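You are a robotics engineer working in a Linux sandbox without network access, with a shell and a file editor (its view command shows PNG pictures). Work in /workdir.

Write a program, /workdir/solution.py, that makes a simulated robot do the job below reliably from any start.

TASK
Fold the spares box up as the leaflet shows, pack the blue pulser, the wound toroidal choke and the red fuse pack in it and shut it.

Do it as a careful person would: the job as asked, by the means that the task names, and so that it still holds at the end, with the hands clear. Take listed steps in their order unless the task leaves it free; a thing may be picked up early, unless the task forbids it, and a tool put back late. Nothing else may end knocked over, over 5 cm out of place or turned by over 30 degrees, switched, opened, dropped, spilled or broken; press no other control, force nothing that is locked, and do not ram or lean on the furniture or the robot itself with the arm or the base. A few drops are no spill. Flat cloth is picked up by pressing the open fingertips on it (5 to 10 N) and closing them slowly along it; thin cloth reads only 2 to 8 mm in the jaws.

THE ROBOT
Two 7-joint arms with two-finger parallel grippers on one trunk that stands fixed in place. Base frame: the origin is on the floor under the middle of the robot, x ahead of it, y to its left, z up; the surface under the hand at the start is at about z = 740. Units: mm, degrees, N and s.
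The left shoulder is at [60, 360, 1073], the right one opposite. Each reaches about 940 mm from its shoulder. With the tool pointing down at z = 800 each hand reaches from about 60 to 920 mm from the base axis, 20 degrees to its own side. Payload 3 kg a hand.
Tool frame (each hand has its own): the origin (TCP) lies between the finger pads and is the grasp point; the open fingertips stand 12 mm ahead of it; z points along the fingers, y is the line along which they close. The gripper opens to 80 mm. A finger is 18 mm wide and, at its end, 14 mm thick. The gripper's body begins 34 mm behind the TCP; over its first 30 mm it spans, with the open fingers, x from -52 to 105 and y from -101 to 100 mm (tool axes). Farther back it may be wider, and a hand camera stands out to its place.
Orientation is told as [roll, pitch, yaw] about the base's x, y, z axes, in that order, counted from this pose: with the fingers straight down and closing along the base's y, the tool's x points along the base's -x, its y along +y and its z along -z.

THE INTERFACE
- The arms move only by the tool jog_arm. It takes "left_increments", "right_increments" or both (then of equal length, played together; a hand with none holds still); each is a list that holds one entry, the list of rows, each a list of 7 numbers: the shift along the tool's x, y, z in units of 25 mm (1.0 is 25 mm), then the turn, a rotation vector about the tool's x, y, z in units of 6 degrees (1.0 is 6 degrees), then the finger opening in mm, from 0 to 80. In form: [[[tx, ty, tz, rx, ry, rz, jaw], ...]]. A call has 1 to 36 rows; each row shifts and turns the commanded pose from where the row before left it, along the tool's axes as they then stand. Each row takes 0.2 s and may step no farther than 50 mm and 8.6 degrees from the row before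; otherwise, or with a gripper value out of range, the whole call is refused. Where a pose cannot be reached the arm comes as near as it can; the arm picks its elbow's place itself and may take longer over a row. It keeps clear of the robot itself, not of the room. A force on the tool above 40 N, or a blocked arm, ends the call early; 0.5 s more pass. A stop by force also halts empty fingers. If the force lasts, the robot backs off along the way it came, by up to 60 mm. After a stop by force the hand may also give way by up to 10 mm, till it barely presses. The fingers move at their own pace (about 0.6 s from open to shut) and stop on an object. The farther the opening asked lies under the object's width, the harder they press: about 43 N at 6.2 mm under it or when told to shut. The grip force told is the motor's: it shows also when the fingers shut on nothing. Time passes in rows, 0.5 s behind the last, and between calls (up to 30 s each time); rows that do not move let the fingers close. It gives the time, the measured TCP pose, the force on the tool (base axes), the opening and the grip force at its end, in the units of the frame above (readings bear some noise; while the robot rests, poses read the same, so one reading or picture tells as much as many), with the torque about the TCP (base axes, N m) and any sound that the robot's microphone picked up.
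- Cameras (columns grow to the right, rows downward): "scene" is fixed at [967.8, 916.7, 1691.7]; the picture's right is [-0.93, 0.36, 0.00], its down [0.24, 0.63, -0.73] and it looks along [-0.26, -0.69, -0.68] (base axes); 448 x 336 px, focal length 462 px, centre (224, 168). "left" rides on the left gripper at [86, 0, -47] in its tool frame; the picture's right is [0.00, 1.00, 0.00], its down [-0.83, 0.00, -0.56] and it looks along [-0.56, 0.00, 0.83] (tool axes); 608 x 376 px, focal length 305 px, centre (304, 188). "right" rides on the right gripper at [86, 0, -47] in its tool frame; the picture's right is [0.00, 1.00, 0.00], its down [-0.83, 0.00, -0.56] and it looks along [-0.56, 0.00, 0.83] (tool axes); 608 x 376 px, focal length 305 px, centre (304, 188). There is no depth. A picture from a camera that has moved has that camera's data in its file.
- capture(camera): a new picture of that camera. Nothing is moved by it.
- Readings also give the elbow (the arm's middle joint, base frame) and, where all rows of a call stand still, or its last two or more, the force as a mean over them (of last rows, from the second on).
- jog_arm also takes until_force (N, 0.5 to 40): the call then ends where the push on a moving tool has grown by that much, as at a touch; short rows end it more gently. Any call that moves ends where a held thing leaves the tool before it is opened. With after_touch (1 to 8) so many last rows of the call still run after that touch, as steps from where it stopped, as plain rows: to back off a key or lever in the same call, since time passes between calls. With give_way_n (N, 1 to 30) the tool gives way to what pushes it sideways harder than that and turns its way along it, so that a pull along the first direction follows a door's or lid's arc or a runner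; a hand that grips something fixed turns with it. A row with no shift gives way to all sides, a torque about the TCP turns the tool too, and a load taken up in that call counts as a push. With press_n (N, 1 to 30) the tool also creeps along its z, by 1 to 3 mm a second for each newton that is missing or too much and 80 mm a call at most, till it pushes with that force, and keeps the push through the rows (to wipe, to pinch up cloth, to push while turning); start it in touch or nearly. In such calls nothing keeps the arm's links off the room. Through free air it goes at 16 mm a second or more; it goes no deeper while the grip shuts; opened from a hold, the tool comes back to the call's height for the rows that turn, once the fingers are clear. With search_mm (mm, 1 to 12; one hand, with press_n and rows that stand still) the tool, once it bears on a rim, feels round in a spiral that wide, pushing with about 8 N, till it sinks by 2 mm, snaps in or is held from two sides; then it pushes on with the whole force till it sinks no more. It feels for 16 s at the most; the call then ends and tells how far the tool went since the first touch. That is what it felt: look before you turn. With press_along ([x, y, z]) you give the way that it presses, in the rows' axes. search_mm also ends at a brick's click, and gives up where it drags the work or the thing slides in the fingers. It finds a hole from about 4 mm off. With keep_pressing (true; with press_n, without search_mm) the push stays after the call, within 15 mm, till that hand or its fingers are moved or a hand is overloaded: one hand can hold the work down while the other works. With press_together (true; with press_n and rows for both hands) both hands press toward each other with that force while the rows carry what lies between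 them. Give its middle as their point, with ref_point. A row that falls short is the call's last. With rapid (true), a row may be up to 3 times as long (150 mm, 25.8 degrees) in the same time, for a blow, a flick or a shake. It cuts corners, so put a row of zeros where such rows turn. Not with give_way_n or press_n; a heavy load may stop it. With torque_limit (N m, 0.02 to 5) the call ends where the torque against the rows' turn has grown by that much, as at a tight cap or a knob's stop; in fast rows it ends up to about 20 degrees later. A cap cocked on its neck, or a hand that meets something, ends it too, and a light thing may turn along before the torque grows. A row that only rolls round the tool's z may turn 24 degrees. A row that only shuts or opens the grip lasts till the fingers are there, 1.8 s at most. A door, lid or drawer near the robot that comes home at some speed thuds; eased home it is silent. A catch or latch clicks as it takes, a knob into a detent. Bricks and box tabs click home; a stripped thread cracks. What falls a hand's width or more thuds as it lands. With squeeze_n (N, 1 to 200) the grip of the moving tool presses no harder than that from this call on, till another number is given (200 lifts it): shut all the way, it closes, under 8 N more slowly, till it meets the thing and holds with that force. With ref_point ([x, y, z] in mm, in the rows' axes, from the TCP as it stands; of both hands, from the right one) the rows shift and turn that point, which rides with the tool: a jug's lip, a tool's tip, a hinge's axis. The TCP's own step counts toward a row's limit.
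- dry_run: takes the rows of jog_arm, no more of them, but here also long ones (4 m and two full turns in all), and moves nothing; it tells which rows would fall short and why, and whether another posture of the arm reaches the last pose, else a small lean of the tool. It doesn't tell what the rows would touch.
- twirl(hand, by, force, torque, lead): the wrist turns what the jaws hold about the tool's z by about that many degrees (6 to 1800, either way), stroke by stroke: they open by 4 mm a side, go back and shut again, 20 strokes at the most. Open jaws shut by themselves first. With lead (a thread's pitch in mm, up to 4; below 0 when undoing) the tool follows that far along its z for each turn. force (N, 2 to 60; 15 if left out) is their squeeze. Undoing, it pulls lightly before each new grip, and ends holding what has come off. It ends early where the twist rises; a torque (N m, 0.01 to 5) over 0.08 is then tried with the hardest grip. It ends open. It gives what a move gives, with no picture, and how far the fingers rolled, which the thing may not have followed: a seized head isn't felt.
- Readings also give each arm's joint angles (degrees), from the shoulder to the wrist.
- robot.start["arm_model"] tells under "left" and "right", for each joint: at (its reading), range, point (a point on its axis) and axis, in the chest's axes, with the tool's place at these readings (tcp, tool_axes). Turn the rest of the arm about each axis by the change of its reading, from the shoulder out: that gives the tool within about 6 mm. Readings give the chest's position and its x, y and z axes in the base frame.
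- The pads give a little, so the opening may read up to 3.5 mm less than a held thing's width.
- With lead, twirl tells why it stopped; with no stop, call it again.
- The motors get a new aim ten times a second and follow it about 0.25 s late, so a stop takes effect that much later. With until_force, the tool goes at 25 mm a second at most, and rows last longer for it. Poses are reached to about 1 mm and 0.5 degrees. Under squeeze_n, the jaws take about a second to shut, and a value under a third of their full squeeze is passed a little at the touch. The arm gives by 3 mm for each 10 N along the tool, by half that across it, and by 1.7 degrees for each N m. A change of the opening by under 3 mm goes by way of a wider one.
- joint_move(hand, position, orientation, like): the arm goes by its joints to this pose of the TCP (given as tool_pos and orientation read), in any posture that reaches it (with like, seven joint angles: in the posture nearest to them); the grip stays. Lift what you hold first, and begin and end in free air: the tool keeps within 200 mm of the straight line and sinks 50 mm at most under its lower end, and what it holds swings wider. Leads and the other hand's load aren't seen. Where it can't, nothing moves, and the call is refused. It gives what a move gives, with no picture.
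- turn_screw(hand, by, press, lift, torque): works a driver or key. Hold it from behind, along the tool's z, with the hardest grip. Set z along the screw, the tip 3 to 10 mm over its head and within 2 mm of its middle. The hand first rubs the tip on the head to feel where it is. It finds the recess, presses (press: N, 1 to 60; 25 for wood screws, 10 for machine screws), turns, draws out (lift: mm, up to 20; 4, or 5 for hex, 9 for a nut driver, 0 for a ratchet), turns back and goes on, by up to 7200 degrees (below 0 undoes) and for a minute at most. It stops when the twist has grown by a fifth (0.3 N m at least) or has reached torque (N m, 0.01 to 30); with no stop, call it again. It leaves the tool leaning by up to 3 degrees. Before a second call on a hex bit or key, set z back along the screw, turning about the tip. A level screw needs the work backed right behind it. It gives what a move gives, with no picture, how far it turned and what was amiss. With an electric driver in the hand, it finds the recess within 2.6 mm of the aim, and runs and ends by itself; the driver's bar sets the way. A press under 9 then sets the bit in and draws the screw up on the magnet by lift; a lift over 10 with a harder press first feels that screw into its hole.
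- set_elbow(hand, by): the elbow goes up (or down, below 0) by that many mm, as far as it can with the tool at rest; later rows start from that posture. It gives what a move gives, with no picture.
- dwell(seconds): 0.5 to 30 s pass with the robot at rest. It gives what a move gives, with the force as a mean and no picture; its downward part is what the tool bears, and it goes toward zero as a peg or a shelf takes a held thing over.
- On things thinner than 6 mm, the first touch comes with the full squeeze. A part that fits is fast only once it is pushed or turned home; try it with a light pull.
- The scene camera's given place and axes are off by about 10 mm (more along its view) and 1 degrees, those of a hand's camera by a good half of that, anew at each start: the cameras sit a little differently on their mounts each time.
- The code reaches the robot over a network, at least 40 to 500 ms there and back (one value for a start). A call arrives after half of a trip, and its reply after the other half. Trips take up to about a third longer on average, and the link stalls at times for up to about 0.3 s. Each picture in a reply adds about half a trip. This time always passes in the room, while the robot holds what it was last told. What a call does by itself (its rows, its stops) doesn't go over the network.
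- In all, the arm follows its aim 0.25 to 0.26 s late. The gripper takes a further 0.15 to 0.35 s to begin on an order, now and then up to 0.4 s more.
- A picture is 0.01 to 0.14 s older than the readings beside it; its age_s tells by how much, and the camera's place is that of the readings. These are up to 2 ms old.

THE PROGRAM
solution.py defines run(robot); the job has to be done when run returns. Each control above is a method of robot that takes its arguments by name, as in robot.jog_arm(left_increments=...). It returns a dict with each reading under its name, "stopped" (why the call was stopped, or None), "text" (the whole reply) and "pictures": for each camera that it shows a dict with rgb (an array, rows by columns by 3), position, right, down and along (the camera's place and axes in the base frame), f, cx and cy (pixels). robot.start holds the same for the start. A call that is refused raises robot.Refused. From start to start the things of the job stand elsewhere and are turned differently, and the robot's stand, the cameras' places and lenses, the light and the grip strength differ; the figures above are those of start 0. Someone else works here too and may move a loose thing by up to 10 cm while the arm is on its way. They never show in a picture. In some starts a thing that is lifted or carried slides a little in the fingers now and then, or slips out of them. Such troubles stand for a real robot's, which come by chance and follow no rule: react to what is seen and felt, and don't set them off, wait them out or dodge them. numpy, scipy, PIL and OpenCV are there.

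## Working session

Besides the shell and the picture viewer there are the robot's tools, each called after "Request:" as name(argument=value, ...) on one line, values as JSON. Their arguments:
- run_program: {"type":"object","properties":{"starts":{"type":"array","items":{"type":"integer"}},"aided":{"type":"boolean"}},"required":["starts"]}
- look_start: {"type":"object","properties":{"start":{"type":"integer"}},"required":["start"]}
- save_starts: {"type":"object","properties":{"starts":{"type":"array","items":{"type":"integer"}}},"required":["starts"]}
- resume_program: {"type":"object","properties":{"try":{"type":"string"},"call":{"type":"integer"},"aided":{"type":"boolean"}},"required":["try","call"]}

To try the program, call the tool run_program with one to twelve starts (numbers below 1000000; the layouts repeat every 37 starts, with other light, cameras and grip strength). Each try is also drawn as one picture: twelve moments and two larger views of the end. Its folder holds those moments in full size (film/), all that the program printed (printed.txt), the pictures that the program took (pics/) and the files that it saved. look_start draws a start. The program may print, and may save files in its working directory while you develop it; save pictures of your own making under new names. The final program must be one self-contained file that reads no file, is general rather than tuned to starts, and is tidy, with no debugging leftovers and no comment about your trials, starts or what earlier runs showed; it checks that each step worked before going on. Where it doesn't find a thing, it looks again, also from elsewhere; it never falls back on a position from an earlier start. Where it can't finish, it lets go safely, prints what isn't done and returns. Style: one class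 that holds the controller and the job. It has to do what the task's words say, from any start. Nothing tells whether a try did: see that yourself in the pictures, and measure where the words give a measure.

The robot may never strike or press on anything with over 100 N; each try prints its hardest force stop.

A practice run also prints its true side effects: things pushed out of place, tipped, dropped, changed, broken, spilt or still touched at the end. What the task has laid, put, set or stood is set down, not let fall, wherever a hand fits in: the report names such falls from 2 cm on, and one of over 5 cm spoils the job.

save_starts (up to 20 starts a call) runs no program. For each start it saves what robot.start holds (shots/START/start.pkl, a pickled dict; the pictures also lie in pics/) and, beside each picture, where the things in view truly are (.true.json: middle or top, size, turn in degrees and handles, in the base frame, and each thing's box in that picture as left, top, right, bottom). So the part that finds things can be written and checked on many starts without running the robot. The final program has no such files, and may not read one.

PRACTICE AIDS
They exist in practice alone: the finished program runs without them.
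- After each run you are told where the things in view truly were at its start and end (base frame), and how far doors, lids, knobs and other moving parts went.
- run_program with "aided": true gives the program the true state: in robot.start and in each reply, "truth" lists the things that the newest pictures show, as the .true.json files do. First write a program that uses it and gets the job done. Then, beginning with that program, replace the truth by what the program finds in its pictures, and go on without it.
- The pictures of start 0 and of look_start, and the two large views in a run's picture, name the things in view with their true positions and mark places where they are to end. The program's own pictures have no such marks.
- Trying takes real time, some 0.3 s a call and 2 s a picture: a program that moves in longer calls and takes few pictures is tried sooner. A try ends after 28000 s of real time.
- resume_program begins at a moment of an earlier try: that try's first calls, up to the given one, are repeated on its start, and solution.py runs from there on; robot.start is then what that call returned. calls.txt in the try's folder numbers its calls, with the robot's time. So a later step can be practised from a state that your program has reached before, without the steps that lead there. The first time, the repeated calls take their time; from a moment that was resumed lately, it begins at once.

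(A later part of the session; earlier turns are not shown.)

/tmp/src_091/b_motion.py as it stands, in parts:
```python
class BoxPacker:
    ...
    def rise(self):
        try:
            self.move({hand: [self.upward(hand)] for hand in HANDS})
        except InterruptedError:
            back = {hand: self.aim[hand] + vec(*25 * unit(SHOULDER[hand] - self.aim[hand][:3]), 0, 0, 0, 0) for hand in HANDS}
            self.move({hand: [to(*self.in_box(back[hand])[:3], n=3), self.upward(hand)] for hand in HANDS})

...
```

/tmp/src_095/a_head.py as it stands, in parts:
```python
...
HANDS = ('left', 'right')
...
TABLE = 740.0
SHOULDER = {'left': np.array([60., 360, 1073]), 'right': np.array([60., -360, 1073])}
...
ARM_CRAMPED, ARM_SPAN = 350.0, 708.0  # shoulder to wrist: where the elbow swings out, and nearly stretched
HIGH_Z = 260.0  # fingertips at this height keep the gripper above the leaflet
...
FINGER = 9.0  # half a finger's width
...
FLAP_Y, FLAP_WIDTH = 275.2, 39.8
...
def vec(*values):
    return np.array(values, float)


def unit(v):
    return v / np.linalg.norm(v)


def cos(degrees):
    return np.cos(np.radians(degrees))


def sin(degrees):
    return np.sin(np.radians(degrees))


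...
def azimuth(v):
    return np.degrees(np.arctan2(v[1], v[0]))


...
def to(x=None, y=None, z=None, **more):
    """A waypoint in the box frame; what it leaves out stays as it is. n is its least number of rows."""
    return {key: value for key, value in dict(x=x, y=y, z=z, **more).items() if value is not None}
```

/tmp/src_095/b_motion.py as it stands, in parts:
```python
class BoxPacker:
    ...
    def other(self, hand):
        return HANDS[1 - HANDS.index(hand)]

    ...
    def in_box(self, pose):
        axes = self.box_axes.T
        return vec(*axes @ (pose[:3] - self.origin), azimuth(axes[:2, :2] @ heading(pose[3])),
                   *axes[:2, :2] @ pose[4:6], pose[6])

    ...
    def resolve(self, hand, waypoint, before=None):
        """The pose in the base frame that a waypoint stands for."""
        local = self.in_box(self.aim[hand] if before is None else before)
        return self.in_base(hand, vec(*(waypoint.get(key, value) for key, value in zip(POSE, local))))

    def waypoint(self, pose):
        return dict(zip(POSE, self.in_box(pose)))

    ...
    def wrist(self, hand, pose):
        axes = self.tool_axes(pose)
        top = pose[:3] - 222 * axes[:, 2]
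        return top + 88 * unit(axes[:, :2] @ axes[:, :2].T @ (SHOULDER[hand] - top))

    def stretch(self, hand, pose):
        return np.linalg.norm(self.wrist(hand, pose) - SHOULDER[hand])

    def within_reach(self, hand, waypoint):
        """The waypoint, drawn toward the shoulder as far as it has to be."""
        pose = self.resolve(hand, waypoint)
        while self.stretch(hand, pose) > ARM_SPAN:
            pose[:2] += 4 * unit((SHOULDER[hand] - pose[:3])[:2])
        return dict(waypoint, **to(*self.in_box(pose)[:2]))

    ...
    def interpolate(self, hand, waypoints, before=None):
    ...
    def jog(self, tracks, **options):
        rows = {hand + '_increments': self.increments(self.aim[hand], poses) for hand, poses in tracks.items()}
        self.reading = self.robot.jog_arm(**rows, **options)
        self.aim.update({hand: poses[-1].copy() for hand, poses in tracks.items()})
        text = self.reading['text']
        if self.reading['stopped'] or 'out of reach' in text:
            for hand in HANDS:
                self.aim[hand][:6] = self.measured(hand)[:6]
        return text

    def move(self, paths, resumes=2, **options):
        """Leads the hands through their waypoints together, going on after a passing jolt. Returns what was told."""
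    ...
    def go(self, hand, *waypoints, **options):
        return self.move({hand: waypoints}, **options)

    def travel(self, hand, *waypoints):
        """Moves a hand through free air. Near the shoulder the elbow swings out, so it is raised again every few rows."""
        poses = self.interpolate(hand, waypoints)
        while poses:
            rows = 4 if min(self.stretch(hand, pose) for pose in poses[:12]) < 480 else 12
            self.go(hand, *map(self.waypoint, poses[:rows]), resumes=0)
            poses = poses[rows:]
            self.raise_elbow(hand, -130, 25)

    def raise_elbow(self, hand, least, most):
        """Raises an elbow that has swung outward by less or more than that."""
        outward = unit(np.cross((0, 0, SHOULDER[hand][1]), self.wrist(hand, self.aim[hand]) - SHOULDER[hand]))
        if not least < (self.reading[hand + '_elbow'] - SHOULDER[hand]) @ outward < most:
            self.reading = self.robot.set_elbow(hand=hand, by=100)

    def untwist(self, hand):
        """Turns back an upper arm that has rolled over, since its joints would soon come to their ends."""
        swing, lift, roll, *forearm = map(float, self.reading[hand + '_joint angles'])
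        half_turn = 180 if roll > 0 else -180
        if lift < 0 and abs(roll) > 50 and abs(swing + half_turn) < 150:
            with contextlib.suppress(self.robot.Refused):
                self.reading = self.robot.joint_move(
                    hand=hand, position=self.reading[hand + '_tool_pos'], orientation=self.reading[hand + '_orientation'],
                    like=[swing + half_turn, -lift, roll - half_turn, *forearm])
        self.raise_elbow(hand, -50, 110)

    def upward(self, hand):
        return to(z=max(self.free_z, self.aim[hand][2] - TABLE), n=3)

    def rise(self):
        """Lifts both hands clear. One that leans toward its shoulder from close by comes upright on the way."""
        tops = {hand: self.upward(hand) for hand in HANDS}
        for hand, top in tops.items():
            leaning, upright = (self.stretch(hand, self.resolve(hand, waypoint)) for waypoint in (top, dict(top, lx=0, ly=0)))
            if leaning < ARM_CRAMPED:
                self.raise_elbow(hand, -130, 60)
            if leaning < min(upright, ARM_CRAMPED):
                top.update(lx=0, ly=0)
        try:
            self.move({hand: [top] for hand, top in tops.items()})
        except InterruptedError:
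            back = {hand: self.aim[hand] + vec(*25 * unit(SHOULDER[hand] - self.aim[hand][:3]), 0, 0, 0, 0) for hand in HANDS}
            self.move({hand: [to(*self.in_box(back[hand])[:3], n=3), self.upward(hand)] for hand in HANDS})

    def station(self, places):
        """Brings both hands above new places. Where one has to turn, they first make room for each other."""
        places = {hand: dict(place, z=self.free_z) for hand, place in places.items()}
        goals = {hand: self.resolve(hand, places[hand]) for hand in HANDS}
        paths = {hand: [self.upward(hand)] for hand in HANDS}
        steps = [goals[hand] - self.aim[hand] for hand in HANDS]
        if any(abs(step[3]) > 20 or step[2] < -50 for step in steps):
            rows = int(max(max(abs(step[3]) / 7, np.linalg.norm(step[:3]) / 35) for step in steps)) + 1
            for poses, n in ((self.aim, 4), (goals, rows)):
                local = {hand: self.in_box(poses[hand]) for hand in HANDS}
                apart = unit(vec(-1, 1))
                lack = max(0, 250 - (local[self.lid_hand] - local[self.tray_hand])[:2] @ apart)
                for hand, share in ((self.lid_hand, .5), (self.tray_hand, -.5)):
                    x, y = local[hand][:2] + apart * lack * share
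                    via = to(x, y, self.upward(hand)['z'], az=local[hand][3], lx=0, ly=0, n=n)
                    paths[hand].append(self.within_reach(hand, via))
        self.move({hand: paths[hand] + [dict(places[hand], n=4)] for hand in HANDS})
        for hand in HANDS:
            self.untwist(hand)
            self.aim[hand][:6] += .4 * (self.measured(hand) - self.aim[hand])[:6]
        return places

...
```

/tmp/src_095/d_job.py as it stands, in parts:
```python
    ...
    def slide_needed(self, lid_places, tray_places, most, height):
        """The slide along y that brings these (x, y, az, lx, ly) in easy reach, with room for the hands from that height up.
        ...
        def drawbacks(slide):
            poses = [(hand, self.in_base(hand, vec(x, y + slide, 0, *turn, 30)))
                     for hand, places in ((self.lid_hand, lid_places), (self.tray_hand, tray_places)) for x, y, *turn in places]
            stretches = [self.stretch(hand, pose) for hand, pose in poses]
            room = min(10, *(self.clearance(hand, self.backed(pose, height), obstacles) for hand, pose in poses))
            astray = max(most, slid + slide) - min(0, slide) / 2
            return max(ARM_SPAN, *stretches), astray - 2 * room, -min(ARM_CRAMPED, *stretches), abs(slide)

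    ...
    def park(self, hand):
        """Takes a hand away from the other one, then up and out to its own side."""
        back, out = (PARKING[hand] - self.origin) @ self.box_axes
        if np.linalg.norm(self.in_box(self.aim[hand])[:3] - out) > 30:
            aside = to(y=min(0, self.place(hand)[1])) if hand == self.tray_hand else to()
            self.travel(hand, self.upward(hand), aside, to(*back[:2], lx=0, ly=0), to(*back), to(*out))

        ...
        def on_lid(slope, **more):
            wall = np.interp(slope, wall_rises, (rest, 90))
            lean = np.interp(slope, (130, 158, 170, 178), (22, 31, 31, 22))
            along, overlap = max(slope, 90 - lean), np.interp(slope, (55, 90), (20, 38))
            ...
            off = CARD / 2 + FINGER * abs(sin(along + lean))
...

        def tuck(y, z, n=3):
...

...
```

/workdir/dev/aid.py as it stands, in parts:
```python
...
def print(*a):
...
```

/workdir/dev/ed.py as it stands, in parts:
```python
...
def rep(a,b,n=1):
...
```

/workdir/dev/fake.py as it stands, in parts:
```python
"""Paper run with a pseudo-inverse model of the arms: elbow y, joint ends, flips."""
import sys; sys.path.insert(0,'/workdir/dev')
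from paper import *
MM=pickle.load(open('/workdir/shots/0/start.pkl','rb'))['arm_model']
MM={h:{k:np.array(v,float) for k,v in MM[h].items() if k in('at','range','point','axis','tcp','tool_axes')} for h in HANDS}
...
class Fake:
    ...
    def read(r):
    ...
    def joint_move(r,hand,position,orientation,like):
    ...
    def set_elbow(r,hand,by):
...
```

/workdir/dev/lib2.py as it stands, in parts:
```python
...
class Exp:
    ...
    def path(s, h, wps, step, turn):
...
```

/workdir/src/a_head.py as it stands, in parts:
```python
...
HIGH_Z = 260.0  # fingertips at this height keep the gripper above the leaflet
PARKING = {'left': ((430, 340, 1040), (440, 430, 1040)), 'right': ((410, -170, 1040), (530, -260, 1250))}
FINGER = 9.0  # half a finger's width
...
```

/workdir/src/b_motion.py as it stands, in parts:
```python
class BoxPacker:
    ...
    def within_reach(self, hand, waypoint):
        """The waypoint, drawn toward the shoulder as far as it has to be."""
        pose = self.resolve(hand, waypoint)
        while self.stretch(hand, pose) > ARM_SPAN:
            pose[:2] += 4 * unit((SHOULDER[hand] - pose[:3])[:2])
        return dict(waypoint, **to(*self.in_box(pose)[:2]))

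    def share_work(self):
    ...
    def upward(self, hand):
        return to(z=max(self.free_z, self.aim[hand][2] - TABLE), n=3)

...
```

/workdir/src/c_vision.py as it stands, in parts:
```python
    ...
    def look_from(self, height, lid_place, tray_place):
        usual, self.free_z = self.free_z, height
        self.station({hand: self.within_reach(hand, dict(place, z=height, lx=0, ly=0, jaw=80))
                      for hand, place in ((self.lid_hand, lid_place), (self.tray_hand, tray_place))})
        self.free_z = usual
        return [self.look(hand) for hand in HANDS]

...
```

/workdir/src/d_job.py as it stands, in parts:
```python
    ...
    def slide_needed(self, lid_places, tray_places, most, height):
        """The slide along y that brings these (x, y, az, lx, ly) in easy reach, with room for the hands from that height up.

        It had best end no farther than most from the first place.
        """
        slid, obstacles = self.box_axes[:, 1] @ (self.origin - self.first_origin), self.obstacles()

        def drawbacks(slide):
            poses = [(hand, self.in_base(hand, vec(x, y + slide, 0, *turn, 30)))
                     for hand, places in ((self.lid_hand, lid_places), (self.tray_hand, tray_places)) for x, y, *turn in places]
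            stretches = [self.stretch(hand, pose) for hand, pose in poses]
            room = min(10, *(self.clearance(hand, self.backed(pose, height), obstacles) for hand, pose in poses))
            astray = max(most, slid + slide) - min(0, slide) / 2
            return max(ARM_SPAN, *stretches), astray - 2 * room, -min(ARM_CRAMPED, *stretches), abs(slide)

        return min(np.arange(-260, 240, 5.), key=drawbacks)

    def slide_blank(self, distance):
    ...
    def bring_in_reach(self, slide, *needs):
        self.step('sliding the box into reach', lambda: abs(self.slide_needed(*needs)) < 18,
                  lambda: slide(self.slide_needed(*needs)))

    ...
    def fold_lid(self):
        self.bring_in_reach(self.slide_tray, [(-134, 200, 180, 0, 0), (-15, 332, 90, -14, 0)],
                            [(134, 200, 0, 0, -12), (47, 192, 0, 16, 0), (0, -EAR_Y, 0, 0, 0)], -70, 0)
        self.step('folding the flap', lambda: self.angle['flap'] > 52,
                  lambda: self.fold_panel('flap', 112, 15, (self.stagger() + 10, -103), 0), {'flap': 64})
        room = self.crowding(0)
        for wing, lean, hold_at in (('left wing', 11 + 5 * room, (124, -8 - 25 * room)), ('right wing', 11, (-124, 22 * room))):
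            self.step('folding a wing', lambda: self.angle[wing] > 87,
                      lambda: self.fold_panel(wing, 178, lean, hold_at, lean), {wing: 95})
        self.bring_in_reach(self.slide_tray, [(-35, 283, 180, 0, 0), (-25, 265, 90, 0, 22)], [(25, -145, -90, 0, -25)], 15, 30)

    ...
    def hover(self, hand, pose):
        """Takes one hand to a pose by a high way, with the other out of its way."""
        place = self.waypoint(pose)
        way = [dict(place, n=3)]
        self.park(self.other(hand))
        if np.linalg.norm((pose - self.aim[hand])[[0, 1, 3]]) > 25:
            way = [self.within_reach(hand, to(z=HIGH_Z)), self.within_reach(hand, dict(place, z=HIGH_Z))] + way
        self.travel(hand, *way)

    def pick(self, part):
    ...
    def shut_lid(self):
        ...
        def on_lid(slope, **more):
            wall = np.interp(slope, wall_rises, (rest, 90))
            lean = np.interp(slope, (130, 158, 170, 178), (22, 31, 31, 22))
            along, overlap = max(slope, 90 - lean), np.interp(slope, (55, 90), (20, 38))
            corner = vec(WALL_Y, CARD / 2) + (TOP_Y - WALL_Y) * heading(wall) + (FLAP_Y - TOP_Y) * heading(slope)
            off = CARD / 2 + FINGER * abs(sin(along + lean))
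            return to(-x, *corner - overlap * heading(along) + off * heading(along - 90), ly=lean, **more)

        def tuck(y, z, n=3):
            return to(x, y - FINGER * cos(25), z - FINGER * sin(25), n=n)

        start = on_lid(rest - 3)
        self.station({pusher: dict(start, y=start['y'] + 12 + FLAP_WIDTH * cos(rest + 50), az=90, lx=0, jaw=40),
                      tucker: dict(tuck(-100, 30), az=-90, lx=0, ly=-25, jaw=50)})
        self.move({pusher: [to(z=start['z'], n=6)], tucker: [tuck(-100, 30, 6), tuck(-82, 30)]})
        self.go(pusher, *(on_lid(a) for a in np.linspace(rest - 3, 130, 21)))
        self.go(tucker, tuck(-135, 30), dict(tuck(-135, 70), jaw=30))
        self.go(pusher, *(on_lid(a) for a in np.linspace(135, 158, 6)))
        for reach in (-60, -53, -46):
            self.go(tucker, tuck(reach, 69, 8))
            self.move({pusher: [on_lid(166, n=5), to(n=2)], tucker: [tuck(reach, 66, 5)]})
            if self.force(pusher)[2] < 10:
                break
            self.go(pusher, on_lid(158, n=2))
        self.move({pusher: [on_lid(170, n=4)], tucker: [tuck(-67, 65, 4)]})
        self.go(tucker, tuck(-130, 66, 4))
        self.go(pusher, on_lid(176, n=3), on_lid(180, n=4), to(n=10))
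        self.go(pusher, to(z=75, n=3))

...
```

```bash
cd /workdir && cat dev/ed.py; cat > /tmp/e.py <<'P'
import sys; sys.path.insert(0,'/workdir/dev')
from ed import *
import re
t=open('/workdir/src/b_motion.py').read()
a=t.index('    def travel('); b=t.index('    def upward(')
t=t[:a]+'''    def travel(self, hand, *waypoints):
        """Moves a hand through free air. Near the shoulder the elbow swings out, so it is put back every few rows."""
        poses = self.interpolate(hand, waypoints)
        while poses:
            rows = 3 if min(self.stretch(hand, pose) for pose in poses[:12]) < 480 else 12
            self.go(hand, *map(self.waypoint, poses[:rows]), resumes=0)
            poses = poses[rows:]
            if self.aim[hand][2] > TABLE + 125:
                self.untwist(hand)

    def raise_elbow(self, hand, least, most):
        """Raises an elbow that has swung outward by less or more than that."""
        outward = unit(np.cross((0, 0, SHOULDER[hand][1]), self.wrist(hand, self.aim[hand]) - SHOULDER[hand]))
        if not least < (self.reading[hand + '_elbow'] - SHOULDER[hand]) @ outward < most:
            self.reading = self.robot.set_elbow(hand=hand, by=100)

    def untwist(self, hand):
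        """Turns back an arm that has rolled about itself, since its elbow would swing wide or a joint come to its end."""
        swing, lift, upper_roll, bend, fore_roll, tilt, _ = self.reading[hand + '_joint angles']
        if abs(upper_roll) > 25 or abs(fore_roll) > 70:
            az = azimuth(self.wrist(hand, self.aim[hand]) - SHOULDER[hand])
            like = vec(az, lift * cos(swing - az), 0, bend, 0, tilt * cos(fore_roll), az + 180 - self.aim[hand][3])
            with contextlib.suppress(self.robot.Refused):
                self.reading = self.robot.joint_move(hand=hand, position=self.reading[hand + '_tool_pos'],
                                                     orientation=self.reading[hand + '_orientation'], like=like.tolist())

'''+t[b:]
a=t.index('        """Lifts both hands clear. One'); b=t.index('        except InterruptedError:\n            back =')
t=t[:a]+'''        try:
            self.move({hand: [self.upward(hand)] for hand in HANDS})
'''+t[b:]
t=t.replace('''        places = {hand: dict(place, z=self.free_z) for hand, place in places.items()}
''','''        for hand in HANDS:
            self.untwist(hand)
        places = {hand: dict(place, z=self.free_z) for hand, place in places.items()}
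''')
open('/workdir/src/b_motion.py','w').write(t)
P
python3 /tmp/e.py; dev/F
```

```text
import glob
def rep(a,b,n=1):
    hits=[(p,open(p).read()) for p in glob.glob('/workdir/src/[a-e]_*.py')]; c=sum(t.count(a) for p,t in hits)
    assert c==n,(a,c)
    for p,t in hits:
        if a in t: open(p,'w').write(t.replace(a,b))
1 -91 [428  33] 5 0 LFE:Lref1 RFE:Lref1 LBE:Lref1 RBE:Lref1 FWli:Lref1 FWra:Lref1 FWlo:Lref1 slidb:Lref1 F:Lref1 LW:Lref1 BWfo:Lref1 packb:Lref1 packr:Rend7 shut:Rend7,Lref1
4 -90 [410 -14] 11 0 LFE:Lref1 RFE:Lref1 LBE:Lref1,Rend7 RBE:Lref1,Rend7 FWli:Lref1 FWra:Lref1 FWlo:Lref1 slidb:Lref1 F:Lref1 LW:Lref1 BWfo:Lref1 packr:Ry441 shut:Rend7,Rin312,Rmiss26,Rjm350,Rjump103
5 -66 [511   4] 3 0 LFE:Lref1 RFE:Lref1 LBE:Lref1,Rin155 RBE:Lref1,Rend7 FWli:Lref1 FWra:Lref1 FWlo:Lref1 slidb:Lref1 F:Lref1 LW:Lref1 shut:Rend7,Rjump45
10 -86 [440  24] 12 0 LFE:Lref1 RFE:Lref1 LBE:Lref1,Rend7 RBE:Lref1,Rend7 FWli:Lref1 FWra:Lref1 FWlo:Lref1 slidb:Lref1 F:Lref1 LW:Lref1 BWfo:Lref1 packr:Rend7 shut:Rjump38,Rend7,Rin155,Ry416
13 -77 [470  17] 12 0 LFE:Lref1 RFE:Lref1 LBE:Lref1,Rend7 RBE:Lref1,Rend7,Rin150 FWli:Lref1 FWra:Lref1 FWlo:Lref1 slidb:Lref1 F:Lref1 LW:Lref1 BWfo:Lref1 packr:Ry415 shut:Rend7,Rjump57,Ry496
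14 -71 [484 -18] 10 0 LFE:Lref1 RFE:Lref1 LBE:Lref1,Rend7 RBE:Lref1,Rend7 FWli:Lref1 FWra:Lref1 FWlo:Lref1 slidb:Lref1 F:Lref1 LW:Lref1 BWfo:Lref1 shut:Rend7,Ry405,Rjump52
15 -110 [496   0] 3 0 slidb:Lref1 F:Lref1 LW:Lref1 RW:Lref1 BWfo:Rin152 shut:Lin135,Ljump36,Lend3
16 -69 [477 -69] 2 0 LBE:Rend7,Rjump37 RBE:Rend7,Rjump37 FWlo:Lref1 shut:Ry437,Rjump39,Rend7,Rin171
19 -102 [351 -44] 7 0 start:Lref1 slidb:Lref1 LSra:Lref1 RSfo:Lref1 LSfo:Lref1 LFE:Lref1 RFE:Lref1,Rend7 LBE:Lref1,Rend7 RBE:Lref1,Rend7 FWli:Lref1 FWra:Lref1 FWlo:Lref1 F:Lref1 LW:Lref1 RW:Lref1 BWfo:Lref1 packb:Lref1,Ry398 packw:Ry398 packr:Ry413,Lref1 shut:Lref1,Ry451,Rend7,Rjump45,Rin141
20 -112 [509 -38] 10 0 slidb:Lref1 F:Lref1 LW:Lref1 RW:Lref1 fetcb:Lref1,Lin136,Rend7 BWfo:Lref1,Lin190,Ljm147 shut:Ljm27,Lin152
21 -72 [484   3] 2 0 LBE:Rend7 RBE:Rend7 shut:Rend7,Rjump39,Ry469
22 -65 [431  11] 13 0 LBE:Rend7,Rjump50 RBE:Rend7,Rjump50 FWli:Lref1 FWra:Lref1 FWlo:Lref1,Rend4 slidb:Lref1,Rjm72 packr:Ry402,Ljm71,Lin154 shut:Ljm61,Ry415,Rin177,Rend6
23 -70 [487 -14] 14 0 LFE:Lref1 RFE:Lref1 LBE:Lref1,Rin150 RBE:Lref1,Rend7 FWli:Lref1 FWra:Lref1 FWlo:Lref1 slidb:Lref1 F:Lref1 LW:Lref1 BWfo:Lref1 shut:Rend7,Ry397,Rjump50
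25 -80 [433 -56] 8 0 LBE:Rend7 RBE:Rend7 packr:Ry396,Ljm53,Lin177 shut:Ljm138,Ry424,Rin210,Rend4
26 -80 [461  22] 8 0 LFE:Lref1 RFE:Lref1 LBE:Lref1,Rend7 RBE:Lref1,Rend7 FWli:Lref1 FWra:Lref1 FWlo:Lref1 slidb:Lref1 F:Lref1 LW:Lref1 packr:Ry394,Rend7 shut:Rend7,Rjump46,Rin204,Ry429
27 84 [517  57] 23 0 LSra:Lend4 LBE:Ljump37 RBE:Ljm91 LW:Lref1 RW:Lref1 slidb:Lref1 BWfo:Lend4,Lref1,Ljump59 packb:Lref1 packr:Rend7 shut:Lin324,Lend2
28 -75 [466 -12] 5 0 LFE:Lref1 RFE:Lref1 LBE:Lref1 RBE:Lref1,Rend7 FWli:Lref1 FWra:Lref1 FWlo:Lref1 slidb:Lref1 F:Lref1 LW:Lref1 packw:Ry411 packr:Ry438 shut:Rend7,Ry514
31 -66 [431 -14] 13 0 LFE:Lref1 RFE:Lref1,Rjump40,Rend7 LBE:Lref1,Rjump50,Rend7 RBE:Lref1,Rjump70,Rin183 FWli:Lref1 FWra:Lref1 FWlo:Lref1,Rend4,Rjump41 slidb:Lref1 F:Lref1 LW:Lref1 BWfo:Lref1 packr:Ry396 shut:Rjump59,Rin174,Rend6
33 -67 [418   8] 14 0 RFE:Rend7 LBE:Rjump50,Rend7 RBE:Rjump50,Rend7 FWli:Lref1 FWra:Lref1 FWlo:Lref1,Rend4 slidb:Lref1 LW:Lref1 shut:Rend7,Ry521
35 68 [ 629 -112] 3 0 packb:Lref1 packr:Ry424 shut:Lref1,Rjm35,Ljm96,Lin266
44 -102 [453  20] 15 0 LBE:Ljump42,Lend7 RBE:Ljm39,Lin302 FWli:Ljm91,Lin309 FWra:Lref1 FWlo:Lref1,Lend3,Ljump38 slidb:Lref1 F:Lref1,Ljm281 LW:Lref1 RW:Lref1 fetcb:Lref1,Rend7 BWfo:Lin202,Ljm51 packr:Ry394 shut:Ljm58,Lin322,Lend2
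```

```bash
cd /workdir && export OMP_NUM_THREADS=1; python3 -c "
import sys; sys.path.insert(0,'dev')
from fake import *
np.set_printoptions(precision=2,suppress=True,linewidth=200)
for h in HANDS: print(MM[h]['range'].tolist(), MM[h]['axis'].round(1).tolist(), MM[h]['point'].round().tolist())
"; python3 dev/fake.py 28 l LSfo LFE | head -20;  python3 dev/fake.py 28 r packr shut
```

```text
[[-164.0, 164.0], [-99.0, 99.0], [-164.0, 164.0], [6.0, 174.0], [-164.0, 164.0], [-33.0, 179.0], [-209.0, 119.0]] [[0.0, 0.0, -1.0], [0.2, 1.0, 0.0], [-0.1, 0.0, -1.0], [0.3, 1.0, -0.0], [-0.8, 0.2, 0.5], [0.3, 1.0, 0.0], [0.0, 0.0, 1.0]] [[60.0, 360.0, 0.0], [60.0, 360.0, 0.0], [79.0, 357.0, 315.0], [159.0, 336.0, 310.0], [520.0, 242.0, 188.0], [520.0, 242.0, 188.0], [605.0, 219.0, 81.0]]
[[-164.0, 164.0], [-99.0, 99.0], [-164.0, 164.0], [6.0, 174.0], [-164.0, 164.0], [-33.0, 179.0], [-209.0, 119.0]] [[0.0, 0.0, 1.0], [-0.2, 1.0, 0.0], [-0.1, -0.0, 1.0], [-0.3, 0.9, -0.0], [0.8, 0.3, -0.5], [-0.3, 0.9, 0.0], [-0.0, 0.0, -1.0]] [[60.0, -360.0, 0.0], [60.0, -360.0, 0.0], [22.0, -369.0, 314.0], [99.0, -342.0, 324.0], [454.0, -217.0, 212.0], [454.0, -217.0, 212.0], [537.0, -188.0, 105.0]]
  LSfo station [ 11  10  16 138  -5  32 -45] [503 136 870 105   0   0] 313
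  LSfo hold_and [ 15  28   9 135 -15  17 -38] [503 136 752 105   0   0] 289
  LSfo fold_pan [  0  37  28 133  -3   1 -50] [524  58 755 105  -5  19] 321
  LSfo fold_pan [ 12  22  12 138 -12  21 -40] [501 147 788 105   0   0] 303
  LSfo rise [  9   9  17 140  -5  32 -46] [501 147 870 105   0   0] 317
  LFE station [  -1   43   30   89   -9   67 -135] [640  71 870  15  17   5] 321
  LFE hold_and [   3   56   26   86  -13   56 -136] [640  71 737  15  17   5] 310
  LFE rise [  -1   43   30   89   -9   67 -135] [640  71 870  15  17   5] 321
28 -75 [466 -12] 5 0 LFE:Lref1 RFE:Lref1 LBE:Lref1 RBE:Lref1,Rend7 FWli:Lref1 FWra:Lref1 FWlo:Lref1 slidb:Lref1 F:Lref1 LW:Lref1 packw:Ry411 packr:Ry438 shut:Rend7,Ry514
  packr travel [ 46   3  -9 124   0  54  15] [ 493  -40 1000  202    0    1] -300
  packr travel [ 47  -8  -9 136  -5  54  -3] [ 435  -78 1000  224    0    4] -340
  packr travel [ 49 -18  -9 147  -9  57 -20] [ 378 -116 1000  245    0    7] -386
  packr travel [ 51 -30  -9 156 -13  62 -36] [ 321 -154 1000  267    1   10] -438
  packr travel [ 51 -15 -11 163 -16  41 -34] [ 321 -154  892  267    1   10] -374
  packr travel [ 50  -1 -11 163 -18  25 -31] [ 321 -154  820  267    1   10] -310
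  packr travel [ 50  -1 -11 163 -18  25 -31] [ 321 -154  820  267    1   10] -310
  packr pick [ 50   9 -12 162 -21  16 -29] [ 320 -161  776  267    1   10] -272
  packr pick [ 50  17 -14 161 -22  10 -28] [ 320 -167  744  267    1   10] -243
  packr pick [ 50  17 -14 161 -22  10 -28] [ 320 -167  744  267    1   10] -243
  packr travel [ 49   0 -12 164 -20  23 -31] [ 320 -167  813  267    1   10] -311
  packr travel [ 45  10 -12 150  -7  24 -48] [ 418 -141  813  267    0    6] -276
  packr travel [ 45  18  -8 137   0  27 -50] [457 -68 813 267   0   3] -243
  packr travel [ 48  26  -4 124   4  30 -46] [467  28 813 267   0   0] -207
  packr travel [ 52  26  -8 124   7  30 -26] [467  28 813 245   0   0] -200
  packr travel [ 57  26 -12 124  11  31  -7] [467  28 813 223   0   0] -193
  packr travel [ 61  27 -16 124  14  31  13] [467  28 813 201   0   0] -186
  packr travel [ 65  27 -21 124  18  32  33] [467  28 813 179   0   0] -178
  packr travel [ 69  28 -25 124  22  32  52] [467  28 813 157   0   0] -171
  packr travel [ 73  29 -29 123  25  33  72] [467  28 813 134   0   0] -163
  packr travel [ 77  31 -33 123  29  34  91] [467  28 813 112   0   0] -154
  packr travel [ 76  35 -30 122  34  31  95] [467  28 778 105   0   0] -136
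  packr travel [ 75  38 -29 121  36  30  94] [467  28 760 105   0   0] -128
  packr transfer [ 74  40 -27 120  37  29  93] [467  28 746 105   0   0] -123
  packr transfer [ 79  31 -34 123  31  35  98] [467  28 815 105   0   0] -152
  packr rise [ 88  16 -46 123  15  47 108] [467  28 940 105   0   0] -221
  shut jm [ 44  11   0 123   0  46 119] [467  28 940 105   0   0] -262
  shut station [ 27 -16  16 163 -35  13  61] [368 -66 940 195 -24  -6] -344
  shut shut_lid [ -26   42   59  146 -117   41  116] [385 -61 766 195 -24  -6] -403
  shut shut_lid [ -40   41   76  157 -112   46  115] [334 -75 806 195 -24  -6] -443
  shut shut_lid [ -36   45   69  146 -110   44  106] [406 -55 805 195 -24  -6] -440
  shut shut_lid [ -36   45   69  146 -111   45  106] [406 -55 802 195 -24  -6] -440
  shut shut_lid [ -36   45   69  145 -110   44  105] [413 -53 805 195 -24  -6] -440
  shut shut_lid [ -35   45   68  145 -110   44  105] [413 -53 802 195 -24  -6] -439
  shut shut_lid [ -35   45   68  144 -109   44  104] [420 -52 805 195 -24  -6] -439
  shut shut_lid [ -35   46   68  144 -110   44  104] [420 -52 802 195 -24  -6] -439
  shut shut_lid [ -36   45   69  147 -111   45  107] [400 -57 801 195 -24  -6] -440
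  shut shut_lid [ -39   41   74  156 -113   46  115] [339 -73 802 195 -24  -6] -442
  shut rise [-72  42 115 161 -82  49  92] [339 -73 940 195 -24  -6] -514
28 -75 [466 -12] 5 0 LFE:Lref1 RFE:Lref1 LBE:Lref1 RBE:Lref1,Rend7 FWli:Lref1 FWra:Lref1 FWlo:Lref1 slidb:Lref1 F:Lref1 LW:Lref1 packw:Ry411 packr:Ry438 shut:Rend7,Ry514
```

```bash
cd /workdir && cat > /tmp/e.py <<'P'
import sys; sys.path.insert(0,'/workdir/dev')
from ed import *
rep('''            az = azimuth(self.wrist(hand, self.aim[hand]) - SHOULDER[hand])
            like = vec(az, lift * cos(swing - az), 0, bend, 0, tilt * cos(fore_roll), az + 180 - self.aim[hand][3])
''','''            sense, az = -np.sign(SHOULDER[hand][1]), azimuth(self.wrist(hand, self.aim[hand]) - SHOULDER[hand])
            like = vec(sense * az, lift * cos(swing - sense * az), 0, bend, 0, tilt * cos(fore_roll),
                       sense * (az + 180 - self.aim[hand][3]))
''')
rep('''        place = self.waypoint(pose)
        way = [dict(place, n=3)]
        self.park(self.other(hand))
        if np.linalg.norm((pose - self.aim[hand])[[0, 1, 3]]) > 25:
            way = [self.within_reach(hand, to(z=HIGH_Z)), self.within_reach(hand, dict(place, z=HIGH_Z))] + way
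        self.travel(hand, *way)
''','''        way = []
        self.park(self.other(hand))
        if np.linalg.norm((pose - self.aim[hand])[[0, 1, 3]]) > 25:
            for end in (self.aim[hand], pose):  # close to the shoulder, a high hand would drive the elbow back
                height = np.interp(np.linalg.norm(end[:2] - SHOULDER[hand][:2]), (335, 445), (135, HIGH_Z))
                way.append(self.within_reach(hand, dict(self.waypoint(end), z=height)))
        self.travel(hand, *way, dict(self.waypoint(pose), n=3))
''')
rep('''        start = on_lid(rest - 3)
''','''        start, to_shoulder = on_lid(rest - 3), unit(((SHOULDER[tucker] - self.origin) @ self.box_axes)[:2] - (x, -100))
        sway = -30 * to_shoulder.prod()  # leaning straight toward the shoulder keeps the elbow in
''')
rep('''az=-90, lx=0, ly=-25, jaw=50)})
        self.move({pusher: [to(z=start['z'], n=6)], tucker: [tuck(-100, 30, 6), tuck(-82, 30)]})''','''az=-90, lx=0, ly=0, jaw=0)})
        self.move({pusher: [to(z=start['z'], n=6)], tucker: [tuck(-100, 100), dict(tuck(-100, 30, 6), lx=sway, ly=-25), tuck(-82, 30)]})''')
rep("dict(tuck(-135, 70), jaw=30)","tuck(-135, 70)")
rep("self.go(tucker, tuck(-130, 66, 4))","self.go(tucker, tuck(-90, 66, 2), dict(tuck(-130, 66, 6), lx=0, ly=0))")
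P
python3 /tmp/e.py; dev/F
```

```text
1 -91 [428  33] 7 0 BWfo:Lin206 packr:Rend7 shut:Rend7,Rin174
4 -90 [410 -14] 8 0 LBE:Rend7 RBE:Rend7 BWfo:Lin189 packr:Rin181 shut:Rend6,Rin191,Rjm153,Rjump38
5 -66 [511   4] 4 0 LBE:Rin155 RBE:Rend7 BWfo:Lin152 shut:Rend6
10 -86 [440  24] 7 0 LBE:Rend7 RBE:Rend7 packr:Rend7 shut:Rend6
13 -77 [470  17] 7 0 LBE:Rend7 RBE:Rend7,Rin150 shut:Rend6,Rmiss8
14 -71 [484 -18] 5 0 LBE:Rend7 RBE:Rend7 BWfo:Lin134 shut:Rend6,Rmiss8
15 -110 [496   0] 5 0 BWfo:Rin152 shut:Lend6
16 -69 [477 -69] 4 0 LBE:Rend7,Rjump37 RBE:Rend7,Rjump37 BWfo:Lin144 shut:Ry393,Rmiss14,Rend6
19 -102 [351 -44] 7 0 RFE:Rend7 LBE:Rend7 RBE:Rend7 BWfo:Ljump36 packr:Ry420 shut:Ry460,Rjump66,Rend7,Rin192
20 -112 [509 -38] 6 0 fetcb:Rend7
21 -72 [484   3] 2 0 LBE:Rend7 RBE:Rend7 shut:Rend6,Rmiss6
22 -65 [431  11] 8 0 LBE:Rend7,Rjump50 RBE:Rend7,Rjump50 FWlo:Rend4 slidb:Rjm72 packr:Ry402 shut:Ry398,Rend6,Rmiss13
23 -70 [487 -14] 5 0 LBE:Rin150 RBE:Rend7 shut:Rend6,Rmiss7
25 -80 [433 -56] 5 0 LBE:Rend7 RBE:Rend7 packr:Ry396 shut:Ry411,Rend6,Rmiss24
26 -80 [461  22] 7 0 LBE:Rend7 RBE:Rend7 BWfo:Lin179 packr:Rend7 shut:Rend6,Rmiss8
27 84 [517  57] 11 0 LSra:Lend4 LFE:Ljump36,Lend7 RFE:Ljump36,Lend7 FWli:Lend7 FWra:Lend7 BWfo:Lend4,Ljump59 packr:Rend7 shut:Lin285,Ljm65,Lend7,Ljump97,Rmiss13
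28 -75 [466 -12] 4 0 RBE:Rend7 BWfo:Lin158 shut:Rend6,Rmiss12
31 -66 [431 -14] 7 0 RFE:Rjump40,Rend7 LBE:Rjump50,Rend7 RBE:Rjump70,Rin183 FWlo:Rend4,Rjump41 shut:Rmiss15,Rend6
33 -67 [418   8] 8 0 RFE:Rend7 LBE:Rjump50,Rend7 RBE:Rjump50,Rend7 FWlo:Rend4 shut:Rmiss17,Rend6
35 68 [ 629 -112] 4 0 packr:Ry419 shut:Rjm31,Ljm28,Rmiss20
44 -102 [453  20] 8 0 LBE:Ljump42,Lend7 RBE:Ljump44,Lend7 fetcb:Rend7 shut:Lmiss16,Lend6
```

```bash
cd /workdir && for r in 092_start1 092_start17 095_start55 095_start58; do echo == $r; grep shut_lid runs/$r/log.txt | sed 's/  */ /g; s/\[ /[/g; s/ e[lr]=-*[0-9]*//g; s/ flip.=.//g; s/shut_lid t[0-9]*//' | cut -c1-150 | head -12; done; for d in runs/09[125]*; do echo -n "$(grep -c ' shut_lid' $d/log.txt) "; done
```

```text
== 092_start1
#234  A[-25.1 288.5 49.2] F[1 -1 -1] w40 B[25.7 -90.5 26.2] F[0 -1 0] w50 |
#235  A[-26.5 12.7 138.2] F[1 2 0] w40 | box=[-1 -2]-0t1 LB=90 BW=90 LID=38
#236  B[26.4 -144. 65.2] F[0 0 0] w30 | box=[-1 -5]-0t0 RB=90
#237  A[-26.3 -23. 94.4] F[0 0 1] w40 | box=[-1 -8]1t0 LID=66
#238  B[26.3 -69.4 61.8] F[1 -3 -6] w30 | LID=63 FL=107
#239  A[-25.8 -26. 82.5] F[-1 2 4] w40 B[25.5 -68.7 61.3] F[0 -2 -3] w30 | LID=73 FL=129
#240  A[-25.7 -27.3 76.4] F[0 2 5] w40 B[26.1 -75.6 60. ] F[0 -3 -3] w30 | box=[-1 -7]1t0 LID=77 FL=121
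#241  B[26.5 -137.8 62.2] F[0 0 0] w30 | box=[-1 -8]1t0 LID=79 FL=96
#242  A[-25.9 -30.6 54.7] F[1 0 1] w40 | BW=87 LID=92 FL=87
#243  A[-25.9 -31.7 74.8] F[0 -1 0] w40 | 
== 092_start17
#259  A[-26.9 287.5 51.5] F[0 0 -1] w40 B[28.1 -90.5 24.9] F[1 0 0] w50 |
#260  A[-28. 12.8 138.4] F[0 1 1] w40 | box=[-1 -1]1t1 LB=90 LID=38
#261  B[27.4 -143.1 66.5] F[0 -1 -1] w30 | box=[-1 -4]1t0 BW=90
#262  A[-26.7 -22.3 93.6] F[0 -1 1] w40 | box=[-1 -7]1t0 LID=66
#263  B[27.5 -68.3 61.5] F[0 -3 -4] w30 | box=[1 -7]1t0 LID=63 FL=111
#264  A[-26. -26.2 82.6] F[2 2 5] w40 B[27. -68.4 60.7] F[0 -3 -4] w30 | LID=73 FL=128
#265  A[-26.3 -26.6 78. ] F[2 1 5] w40 B[27.4 -75.4 60. ] F[-1 -2 -2] w30 | box=[-1 -7]1t0 LID=77 FL=117
#266  B[26.6 -138.1 61.1] F[1 0 0] w30 | FL=95
#267  A[-26.6 -30.9 57.4] F[0 0 0] w40 | box=[-1 -8]1t0 BW=87 LID=91 FL=88
#268  A[-26.9 -31.3 77. ] F[0 0 0] w40 | 
== 095_start55
#256  A[-24.8 280.8 59.2] F[0 0 0] w40 B[25.7 -91.5 25.2] F[0 0 0] w50 | 
#257  A[-26.5 12.8 137.8] F[0 2 0] w40 | box=[1 -3]1t0 LB=90 LID=38
#258  B[25.4 -143.2 65.1] F[0 0 0] w30 | box=[1 -4]1t0 BW=90
#259  A[-26.3 -23.2 93.7] F[1 0 1] w40 | box=[0 -8]1t0 LID=66
#260  B[25.6 -69.7 62. ] F[0 -4 -6] w30 | box=[1 -7]2t0 LID=63 FL=110
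#261  A[-26. -25.2 82. ] F[1 1 5] w40 B[25.6 -69. 60.7] F[1 -2 -2] w30 | LID=74 FL=126
#262  A[-25.8 -27.4 75.2] F[-1 2 5] w40 B[26.1 -76.8 59.4] F[0 -3 -4] w30 | LID=78 FL=118
#263  B[25.3 -140. 61. ] F[0 1 0] w30 | FL=96
#264  A[-26.1 -31.2 54.5] F[-1 -1 1] w40 | BW=88 LID=92 FL=88
#265  A[-26.6 -31.5 73.7] F[1 0 0] w40 | 
== 095_start58
#235  A[-27.6 287.7 50.4] F[-1 0 0] w40 B[25.5 -90.5 25. ] F[0 0 0] w50 |
#236  A[-26.6 13.1 138.8] F[0 1 1] w40 | LB=90 BW=90 LID=38
#237  B[26.1 -143.3 65.2] F[0 -1 0] w30 | box=[-2 -4]1t0 RB=90
#238  A[-26.1 -21.7 95. ] F[-1 0 1] w40 | box=[-2 -5]1t0 LID=66
#239  B[26.4 -70. 61.7] F[1 -4 -8] w30 | box=[-1 -5]1t0 LID=64 FL=100
#240  A[-26.4 -25.1 82.4] F[1 3 3] w40 B[26.2 -69.5 61.4] F[-1 -2 -2] w30 | box=[-1 -4]1t0 LID=73 FL=122
#241  A[-26.5 -27.1 75.9] F[0 2 4] w40 B[26.3 -76.6 60.1] F[0 -2 -3] w30 | box=[-1 -5]1t0 LID=77 FL=113
#242  B[26.2 -139.5 60.6] F[0 0 0] w30 | LID=79 FL=96
#243  A[-26.4 -30.7 55.8] F[0 0 1] w40 | BW=88 LID=92 FL=88
#244  A[-27.2 -31.3 75.4] F[0 0 -1] w40 | 
0 0 10 0 0 10 10 16 10 10 10 10 10 10 0 10 10 10 10 0 10 13 0 10 10 11 10 2 10 0 
```

```bash
cd /workdir && cat > /tmp/e.py <<'P'
import sys; sys.path.insert(0,'/workdir/dev')
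from ed import *
rep("FINGER * cos(25), z - FINGER * sin(25)","FINGER * cos(18), z - FINGER * sin(18)")
rep("lx=sway, ly=-25","lx=sway, ly=-18")
rep("-30 * to_shoulder","-22 * to_shoulder")
rep("tuck(-135, 30), tuck(-135, 70)","tuck(-118, 30), tuck(-118, 70)")
rep("(-60, -53, -46)","(-62, -55, -49)")
rep("tuck(-67, 65, 4)","tuck(-69, 65, 4)")
rep("(20, 38))","(20, 42))")
rep("[(25, -145, -90, 0, -25)]","[(25, -145, -90, 0, -18)]")
P
python3 /tmp/e.py; dev/F | sed 's/ [LR][FB]E:[^ ]*//g'; python3 dev/fake.py 19 r packr shut | grep -v "packr travel.*81[0-9] "
```

```text
1 -91 [428  33] 7 0 BWfo:Lin206 packr:Rend7 shut:Rend7
4 -90 [410 -14] 8 0 BWfo:Lin189 packr:Rin181 shut:Rend1,Rin192,Rjm153
5 -66 [511   4] 4 0 BWfo:Lin152
10 -86 [440  24] 7 0 packr:Rend7
13 -77 [470  17] 7 0
14 -71 [484 -18] 5 0 BWfo:Lin134
15 -110 [496   0] 5 0 BWfo:Rin152
16 -69 [477 -69] 4 0 BWfo:Lin144 shut:Ry394
19 -102 [351 -44] 7 0 BWfo:Ljump36 packr:Ry420 shut:Ry460,Rend7,Rjump59,Rin141
20 -112 [509 -38] 6 0 fetcb:Rend7
21 -72 [484   3] 2 0
22 -65 [431  11] 8 0 FWlo:Rend4 slidb:Rjm72 packr:Ry402 shut:Ry398
23 -70 [487 -14] 5 0
25 -80 [433 -56] 5 0 packr:Ry396 shut:Ry412,Rend6
26 -80 [461  22] 7 0 BWfo:Lin179 packr:Rend7
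27 84 [542  54] 10 0 LSra:Lend4 FWli:Lend7 FWra:Lend7 packr:Rend7 shut:Lin260,Ljm38,Lend7,Ljump69
28 -75 [466 -12] 4 0 BWfo:Lin158
31 -66 [431 -14] 7 0 FWlo:Rend4,Rjump41 shut:Ry395
33 -67 [418   8] 8 0 FWlo:Rend4
35 68 [ 629 -112] 4 0 packr:Ry419 shut:Rjm31,Ljm28
44 -102 [453  20] 8 0 fetcb:Rend7
  packr travel [ 49  -9  -8 149  -2  40  54] [385 -78 940 168   0   0] -345
  packr travel [ 48 -14  -9 154  -3  40  54] [ 367 -103  940  168    0    0] -368
  packr travel [ 43 -19 -15 153  -7  46  45] [ 410 -170  973  168    0    0] -395
  packr travel [ 42 -26 -15 143  -7  63  44] [ 427 -183 1070  168    0    0] -420
  packr travel [ 40 -23 -19 126  -7  76  37] [ 479 -221 1160  168    0    0] -413
  packr travel [ 39 -15 -23 105  -6  88  29] [ 530 -260 1250  168    0    0] -390
  packr rise [ 39 -15 -23 105  -6  88  29] [ 530 -260 1250  168    0    0] -390
  shut station [ 46 -22  16 161   9  41  66] [239 -47 940 168   0   0] -377
  shut shut_lid [118  29 -57 163 -38 -13 117] [257 -50 767 168 -19  -3] -157
  shut shut_lid [142  18 -76 167 -35  -2 116] [222 -43 807 168 -19  -3] -225
  shut shut_lid [126  19 -69 165 -38  -5 109] [276 -54 806 168 -19  -3] -209
  shut shut_lid [124  20 -68 164 -37  -6 109] [276 -54 803 168 -19  -3] -204
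  shut shut_lid [123  19 -68 164 -38  -5 108] [283 -56 806 168 -19  -3] -207
  shut shut_lid [122  20 -67 164 -38  -6 109] [283 -56 803 168 -19  -3] -203
  shut shut_lid [122  19 -68 164 -38  -6 108] [289 -57 806 168 -19  -3] -206
  shut shut_lid [120  20 -66 164 -38  -6 108] [289 -57 803 168 -19  -3] -202
  shut shut_lid [126  20 -68 165 -37  -6 110] [269 -53 802 168 -19  -3] -204
  shut shut_lid [ 88   5 -21 164   9  12  71] [210 -40 803 168   0   0] -258
  shut rise [ 87 -25 -24 162 -15  42  88] [210 -40 940 168   0   0] -426
19 -102 [351 -44] 7 0 RFE:Rend7 LBE:Rend7 RBE:Rend7 BWfo:Ljump36 packr:Ry420 shut:Ry460,Rend7,Rjump59,Rin141
```

```bash
cd /workdir && cat > /tmp/e.py <<'P'
import sys; sys.path.insert(0,'/workdir/dev')
from ed import *
rep('''        """The waypoint, drawn toward the shoulder as far as it has to be."""
        pose = self.resolve(hand, waypoint)
        while self.stretch(hand, pose) > ARM_SPAN:
            pose[:2] += 4 * unit((SHOULDER[hand] - pose[:3])[:2])
        return dict(waypoint, **to(*self.in_box(pose)[:2]))
''','''        """The waypoint, drawn in if it is far from the shoulder, or lowered if it is so close that the elbow would go back."""
        pose = self.resolve(hand, waypoint)
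        inward = (SHOULDER[hand] - pose[:3])[:2]
        pose[2] = min(pose[2], TABLE + max(135, np.linalg.norm(inward) - 190))
        while self.stretch(hand, pose) > ARM_SPAN:
            pose[:2] += 4 * unit(inward)
        return dict(waypoint, **to(*self.in_box(pose)[:3]))
''')
rep('''            for end in (self.aim[hand], pose):  # close to the shoulder, a high hand would drive the elbow back
                height = np.interp(np.linalg.norm(end[:2] - SHOULDER[hand][:2]), (335, 445), (135, HIGH_Z))
                way.append(self.within_reach(hand, dict(self.waypoint(end), z=height)))
''','''            way = [self.within_reach(hand, dict(self.waypoint(end), z=HIGH_Z)) for end in (self.aim[hand], pose)]
''')
rep("        return to(z=max(self.free_z, self.aim[hand][2] - TABLE), n=3)","        return to(z=max(self.within_reach(hand, to(z=self.free_z))['z'], self.aim[hand][2] - TABLE), n=3)")
rep("places = {hand: dict(place, z=self.free_z) for hand, place in places.items()}","places = {hand: self.within_reach(hand, dict(place, z=self.free_z)) for hand, place in places.items()}")
rep('''        self.station({hand: self.within_reach(hand, dict(place, z=height, lx=0, ly=0, jaw=80))
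                      for hand, place in ((self.lid_hand, lid_place), (self.tray_hand, tray_place))})''','''        self.station({self.lid_hand: dict(lid_place, lx=0, ly=0, jaw=80), self.tray_hand: dict(tray_place, lx=0, ly=0, jaw=80)})''')
rep("'right': ((410, -170, 1040)","'right': ((470, -170, 1030)")
rep("dict(tuck(-130, 66, 6), lx=0, ly=0)","dict(tuck(-115, 66, 5), lx=0, ly=0)")
rep("(-25, 265, 90, 0, 22)], [(25, -145, -90, 0, -18)]","(-25, 285, 90, 0, 22)], [(25, -125, -90, 0, -18)]")
rep('''        self.station({pusher: dict(start, y=start['y'] + 12 + FLAP_WIDTH * cos(rest + 50), az=90, lx=0, jaw=40),
                      tucker: dict(tuck(-100, 30), az=-90, lx=0, ly=0, jaw=0)})
        self.move({pusher: [to(z=start['z'], n=6)],''','''        start['y'] += 12 + FLAP_WIDTH * cos(rest + 50)
        self.station({pusher: dict(start, az=90, lx=0, jaw=40), tucker: dict(tuck(-100, 30), az=-90, lx=0, ly=0, jaw=0)})
        self.move({pusher: [dict(start, n=6)],''')
rep('''        return min(np.arange(-260, 240, 5.), key=drawbacks)
''','''        best = min(np.arange(-260, 240, 5.), key=drawbacks)
        return best if abs(best) > 18 or drawbacks(0)[0] > ARM_SPAN + 5 else 0
''')
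rep("lambda: abs(self.slide_needed(*needs)) < 18,\n                  lambda:","lambda: not self.slide_needed(*needs), lambda:")
P
python3 /tmp/e.py; dev/F | sed 's/ [LR][FB]E:[^ y]* / /g;s/ [LR][FB]E:[^ y]*\( \|$\)/ /g'; dev/G 095_start53 76 96 170
```

```text
1 -91 [408  34] 7 0 BWfo:Lin157,Lend6,Lmiss68,Ljump41 packb:Ljm122 packr:Rend7 shut:Rjm34
4 -90 [390 -14] 8 0 BWfo:Lin170,Lend7,Lmiss68 packb:Ljm122 packr:Rend7 shut:Rend1,Rin235,Rjm181
5 -66 [493  -4] 4 0 BWfo:Lin152 packr:Ry400
10 -86 [420  23] 7 0 packr:Rend7
13 -77 [450  12] 7 0 
14 -71 [451 -29] 6 0 
15 -110 [472   8] 3 0 BWfo:Rin151
16 -69 [458 -76] 4 0 BWfo:Lin144 shut:Ry404
19 -102 [331 -39] 8 0 shut:Ry394,Rend7,Rjump55,Rin132
20 -112 [490 -30] 7 0 fetcb:Rend7,Rjump35 BWfo:Rend1,Rjm495
21 -72 [465  -3] 2 0 
22 -65 [431  11] 8 0 FWlo:Rend4 slidb:Rjm72
23 -70 [455 -26] 5 0 packw:Rend7
25 -80 [413 -60] 5 0 shut:Rend6,Rjump39,Ry419
26 -80 [426  16] 8 0 BWfo:Lin137 packr:Rend7
27 84 [562  52] 10 0 LSra:Lend4 FWli:Lend7 FWra:Lend7 packr:Rend7 shut:Lin148,Lend4
28 -75 [451 -16] 4 0 BWfo:Lin159 packw:Ry395
31 -66 [431 -14] 8 0 FWlo:Rend4,Rjump41
33 -67 [418   8] 8 0 FWlo:Rend4 shut:Ry409
35 68 [ 629 -112] 4 0 packr:Ry419 shut:Rjm31
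44 -102 [434  24] 8 0 fetcb:Rend7
#76 skim_table t199 B[-0.6 -194.4 0.3] F[0 -1 3] w12 | 
#77 bear_on t200 B[0.1 -190.7 0.3] F[1 0 3] w12 | // stopped in row 3 (right hand): t
#78 bear_on t203 B[-1.9 -185.6 0.3] F[1 -4 0] w12 A[-18.4 115.2 5.8] F[-5 -6 29] w50 | box=[1 3]-1t0
#79 bear_on t204 B[-0.8 -184.5 0.4] F[0 -8 1] w12 | box=[1 4]0t0
#80 bear_on t206 B[-0.8 -183.2 0.5] F[1 -12 4] w12 | box=[2 6]0t0
#81 lift_edge t209 B[-0.5 -151.3 40.1] F[1 -4 2] w12 | box=[1 9]0t0 WT=12 IW=58
#82 lift_edge t211 B[-1.2 -197.8 4.5] F[0 0 0] w12 | box=[1 1]0t0 WT=2 IW=26
#83 curl_front t218 B[1. -163.5 57.3] F[0 0 0] w12 | IW=70
#84 rise t219 A[-20.3 107.4 129.] F[-1 0 0] w50 B[-1.9 -163.1 131.6] F[0 0 0] w12 | box=[0 -1]0t0
#86 fit q0.85 err[-0. -1.1 -0.3] 
#86 part pack True [-2.4 -3.2 -0.4] least0.86
#87 station t228 A[-20.8 116.1 128.8] F[0 -1 0] w50 B[-0.1 -136.9 130.2] F[0 0 1] w60 | box=[-1 0]0t0
#88 hold_and_reach t231 B[-0.8 -135. 22.] F[0 0 1] w60 A[-20.9 114.9 5.7] F[-6 -5 20] w50 | box=[-1 1]0t0
#89 raise_front t238 B[1.4 -116. 109.3] F[0 1 -1] w70 | box=[0 5]0t0 FW=39 IW=50
#90 rise t240 A[-21.2 113.4 128.5] F[0 0 0] w50 B[1. -114.8 130.] F[0 1 0] w70 | 
#92 fit q0.85 err[-0.8 -0.6 -0.6] 
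#92 part pack True [-2.9 -3.6 -0.8] least0.86
#93 station t244 A[-0.2 77.6 128.1] F[0 0 -1] w80 B[1.3 -188.9 130.4] F[-1 0 0] w60 | box=[0 1]1t0
#94 hold_and_reach t247 B[-0.5 -189.4 48.8] F[-1 0 0] w60 A[1.1 79. 52.] F[-1 0 11] w79 | LS=83 LB=84 RB=84
#95 roll_front t249 A[0.5 77.2 46.4] F[0 1 8] w60 | LS=90 RS=92 LF=87 RF=88 LB=87 RB=88
#96 roll_front t253 B[-0.2 -70.1 20.8] F[2 -1 24] w40 | box=[0 -7]1t0 LF=89 LB=78 RB=77 FW=82 WT=4 IW=124
```

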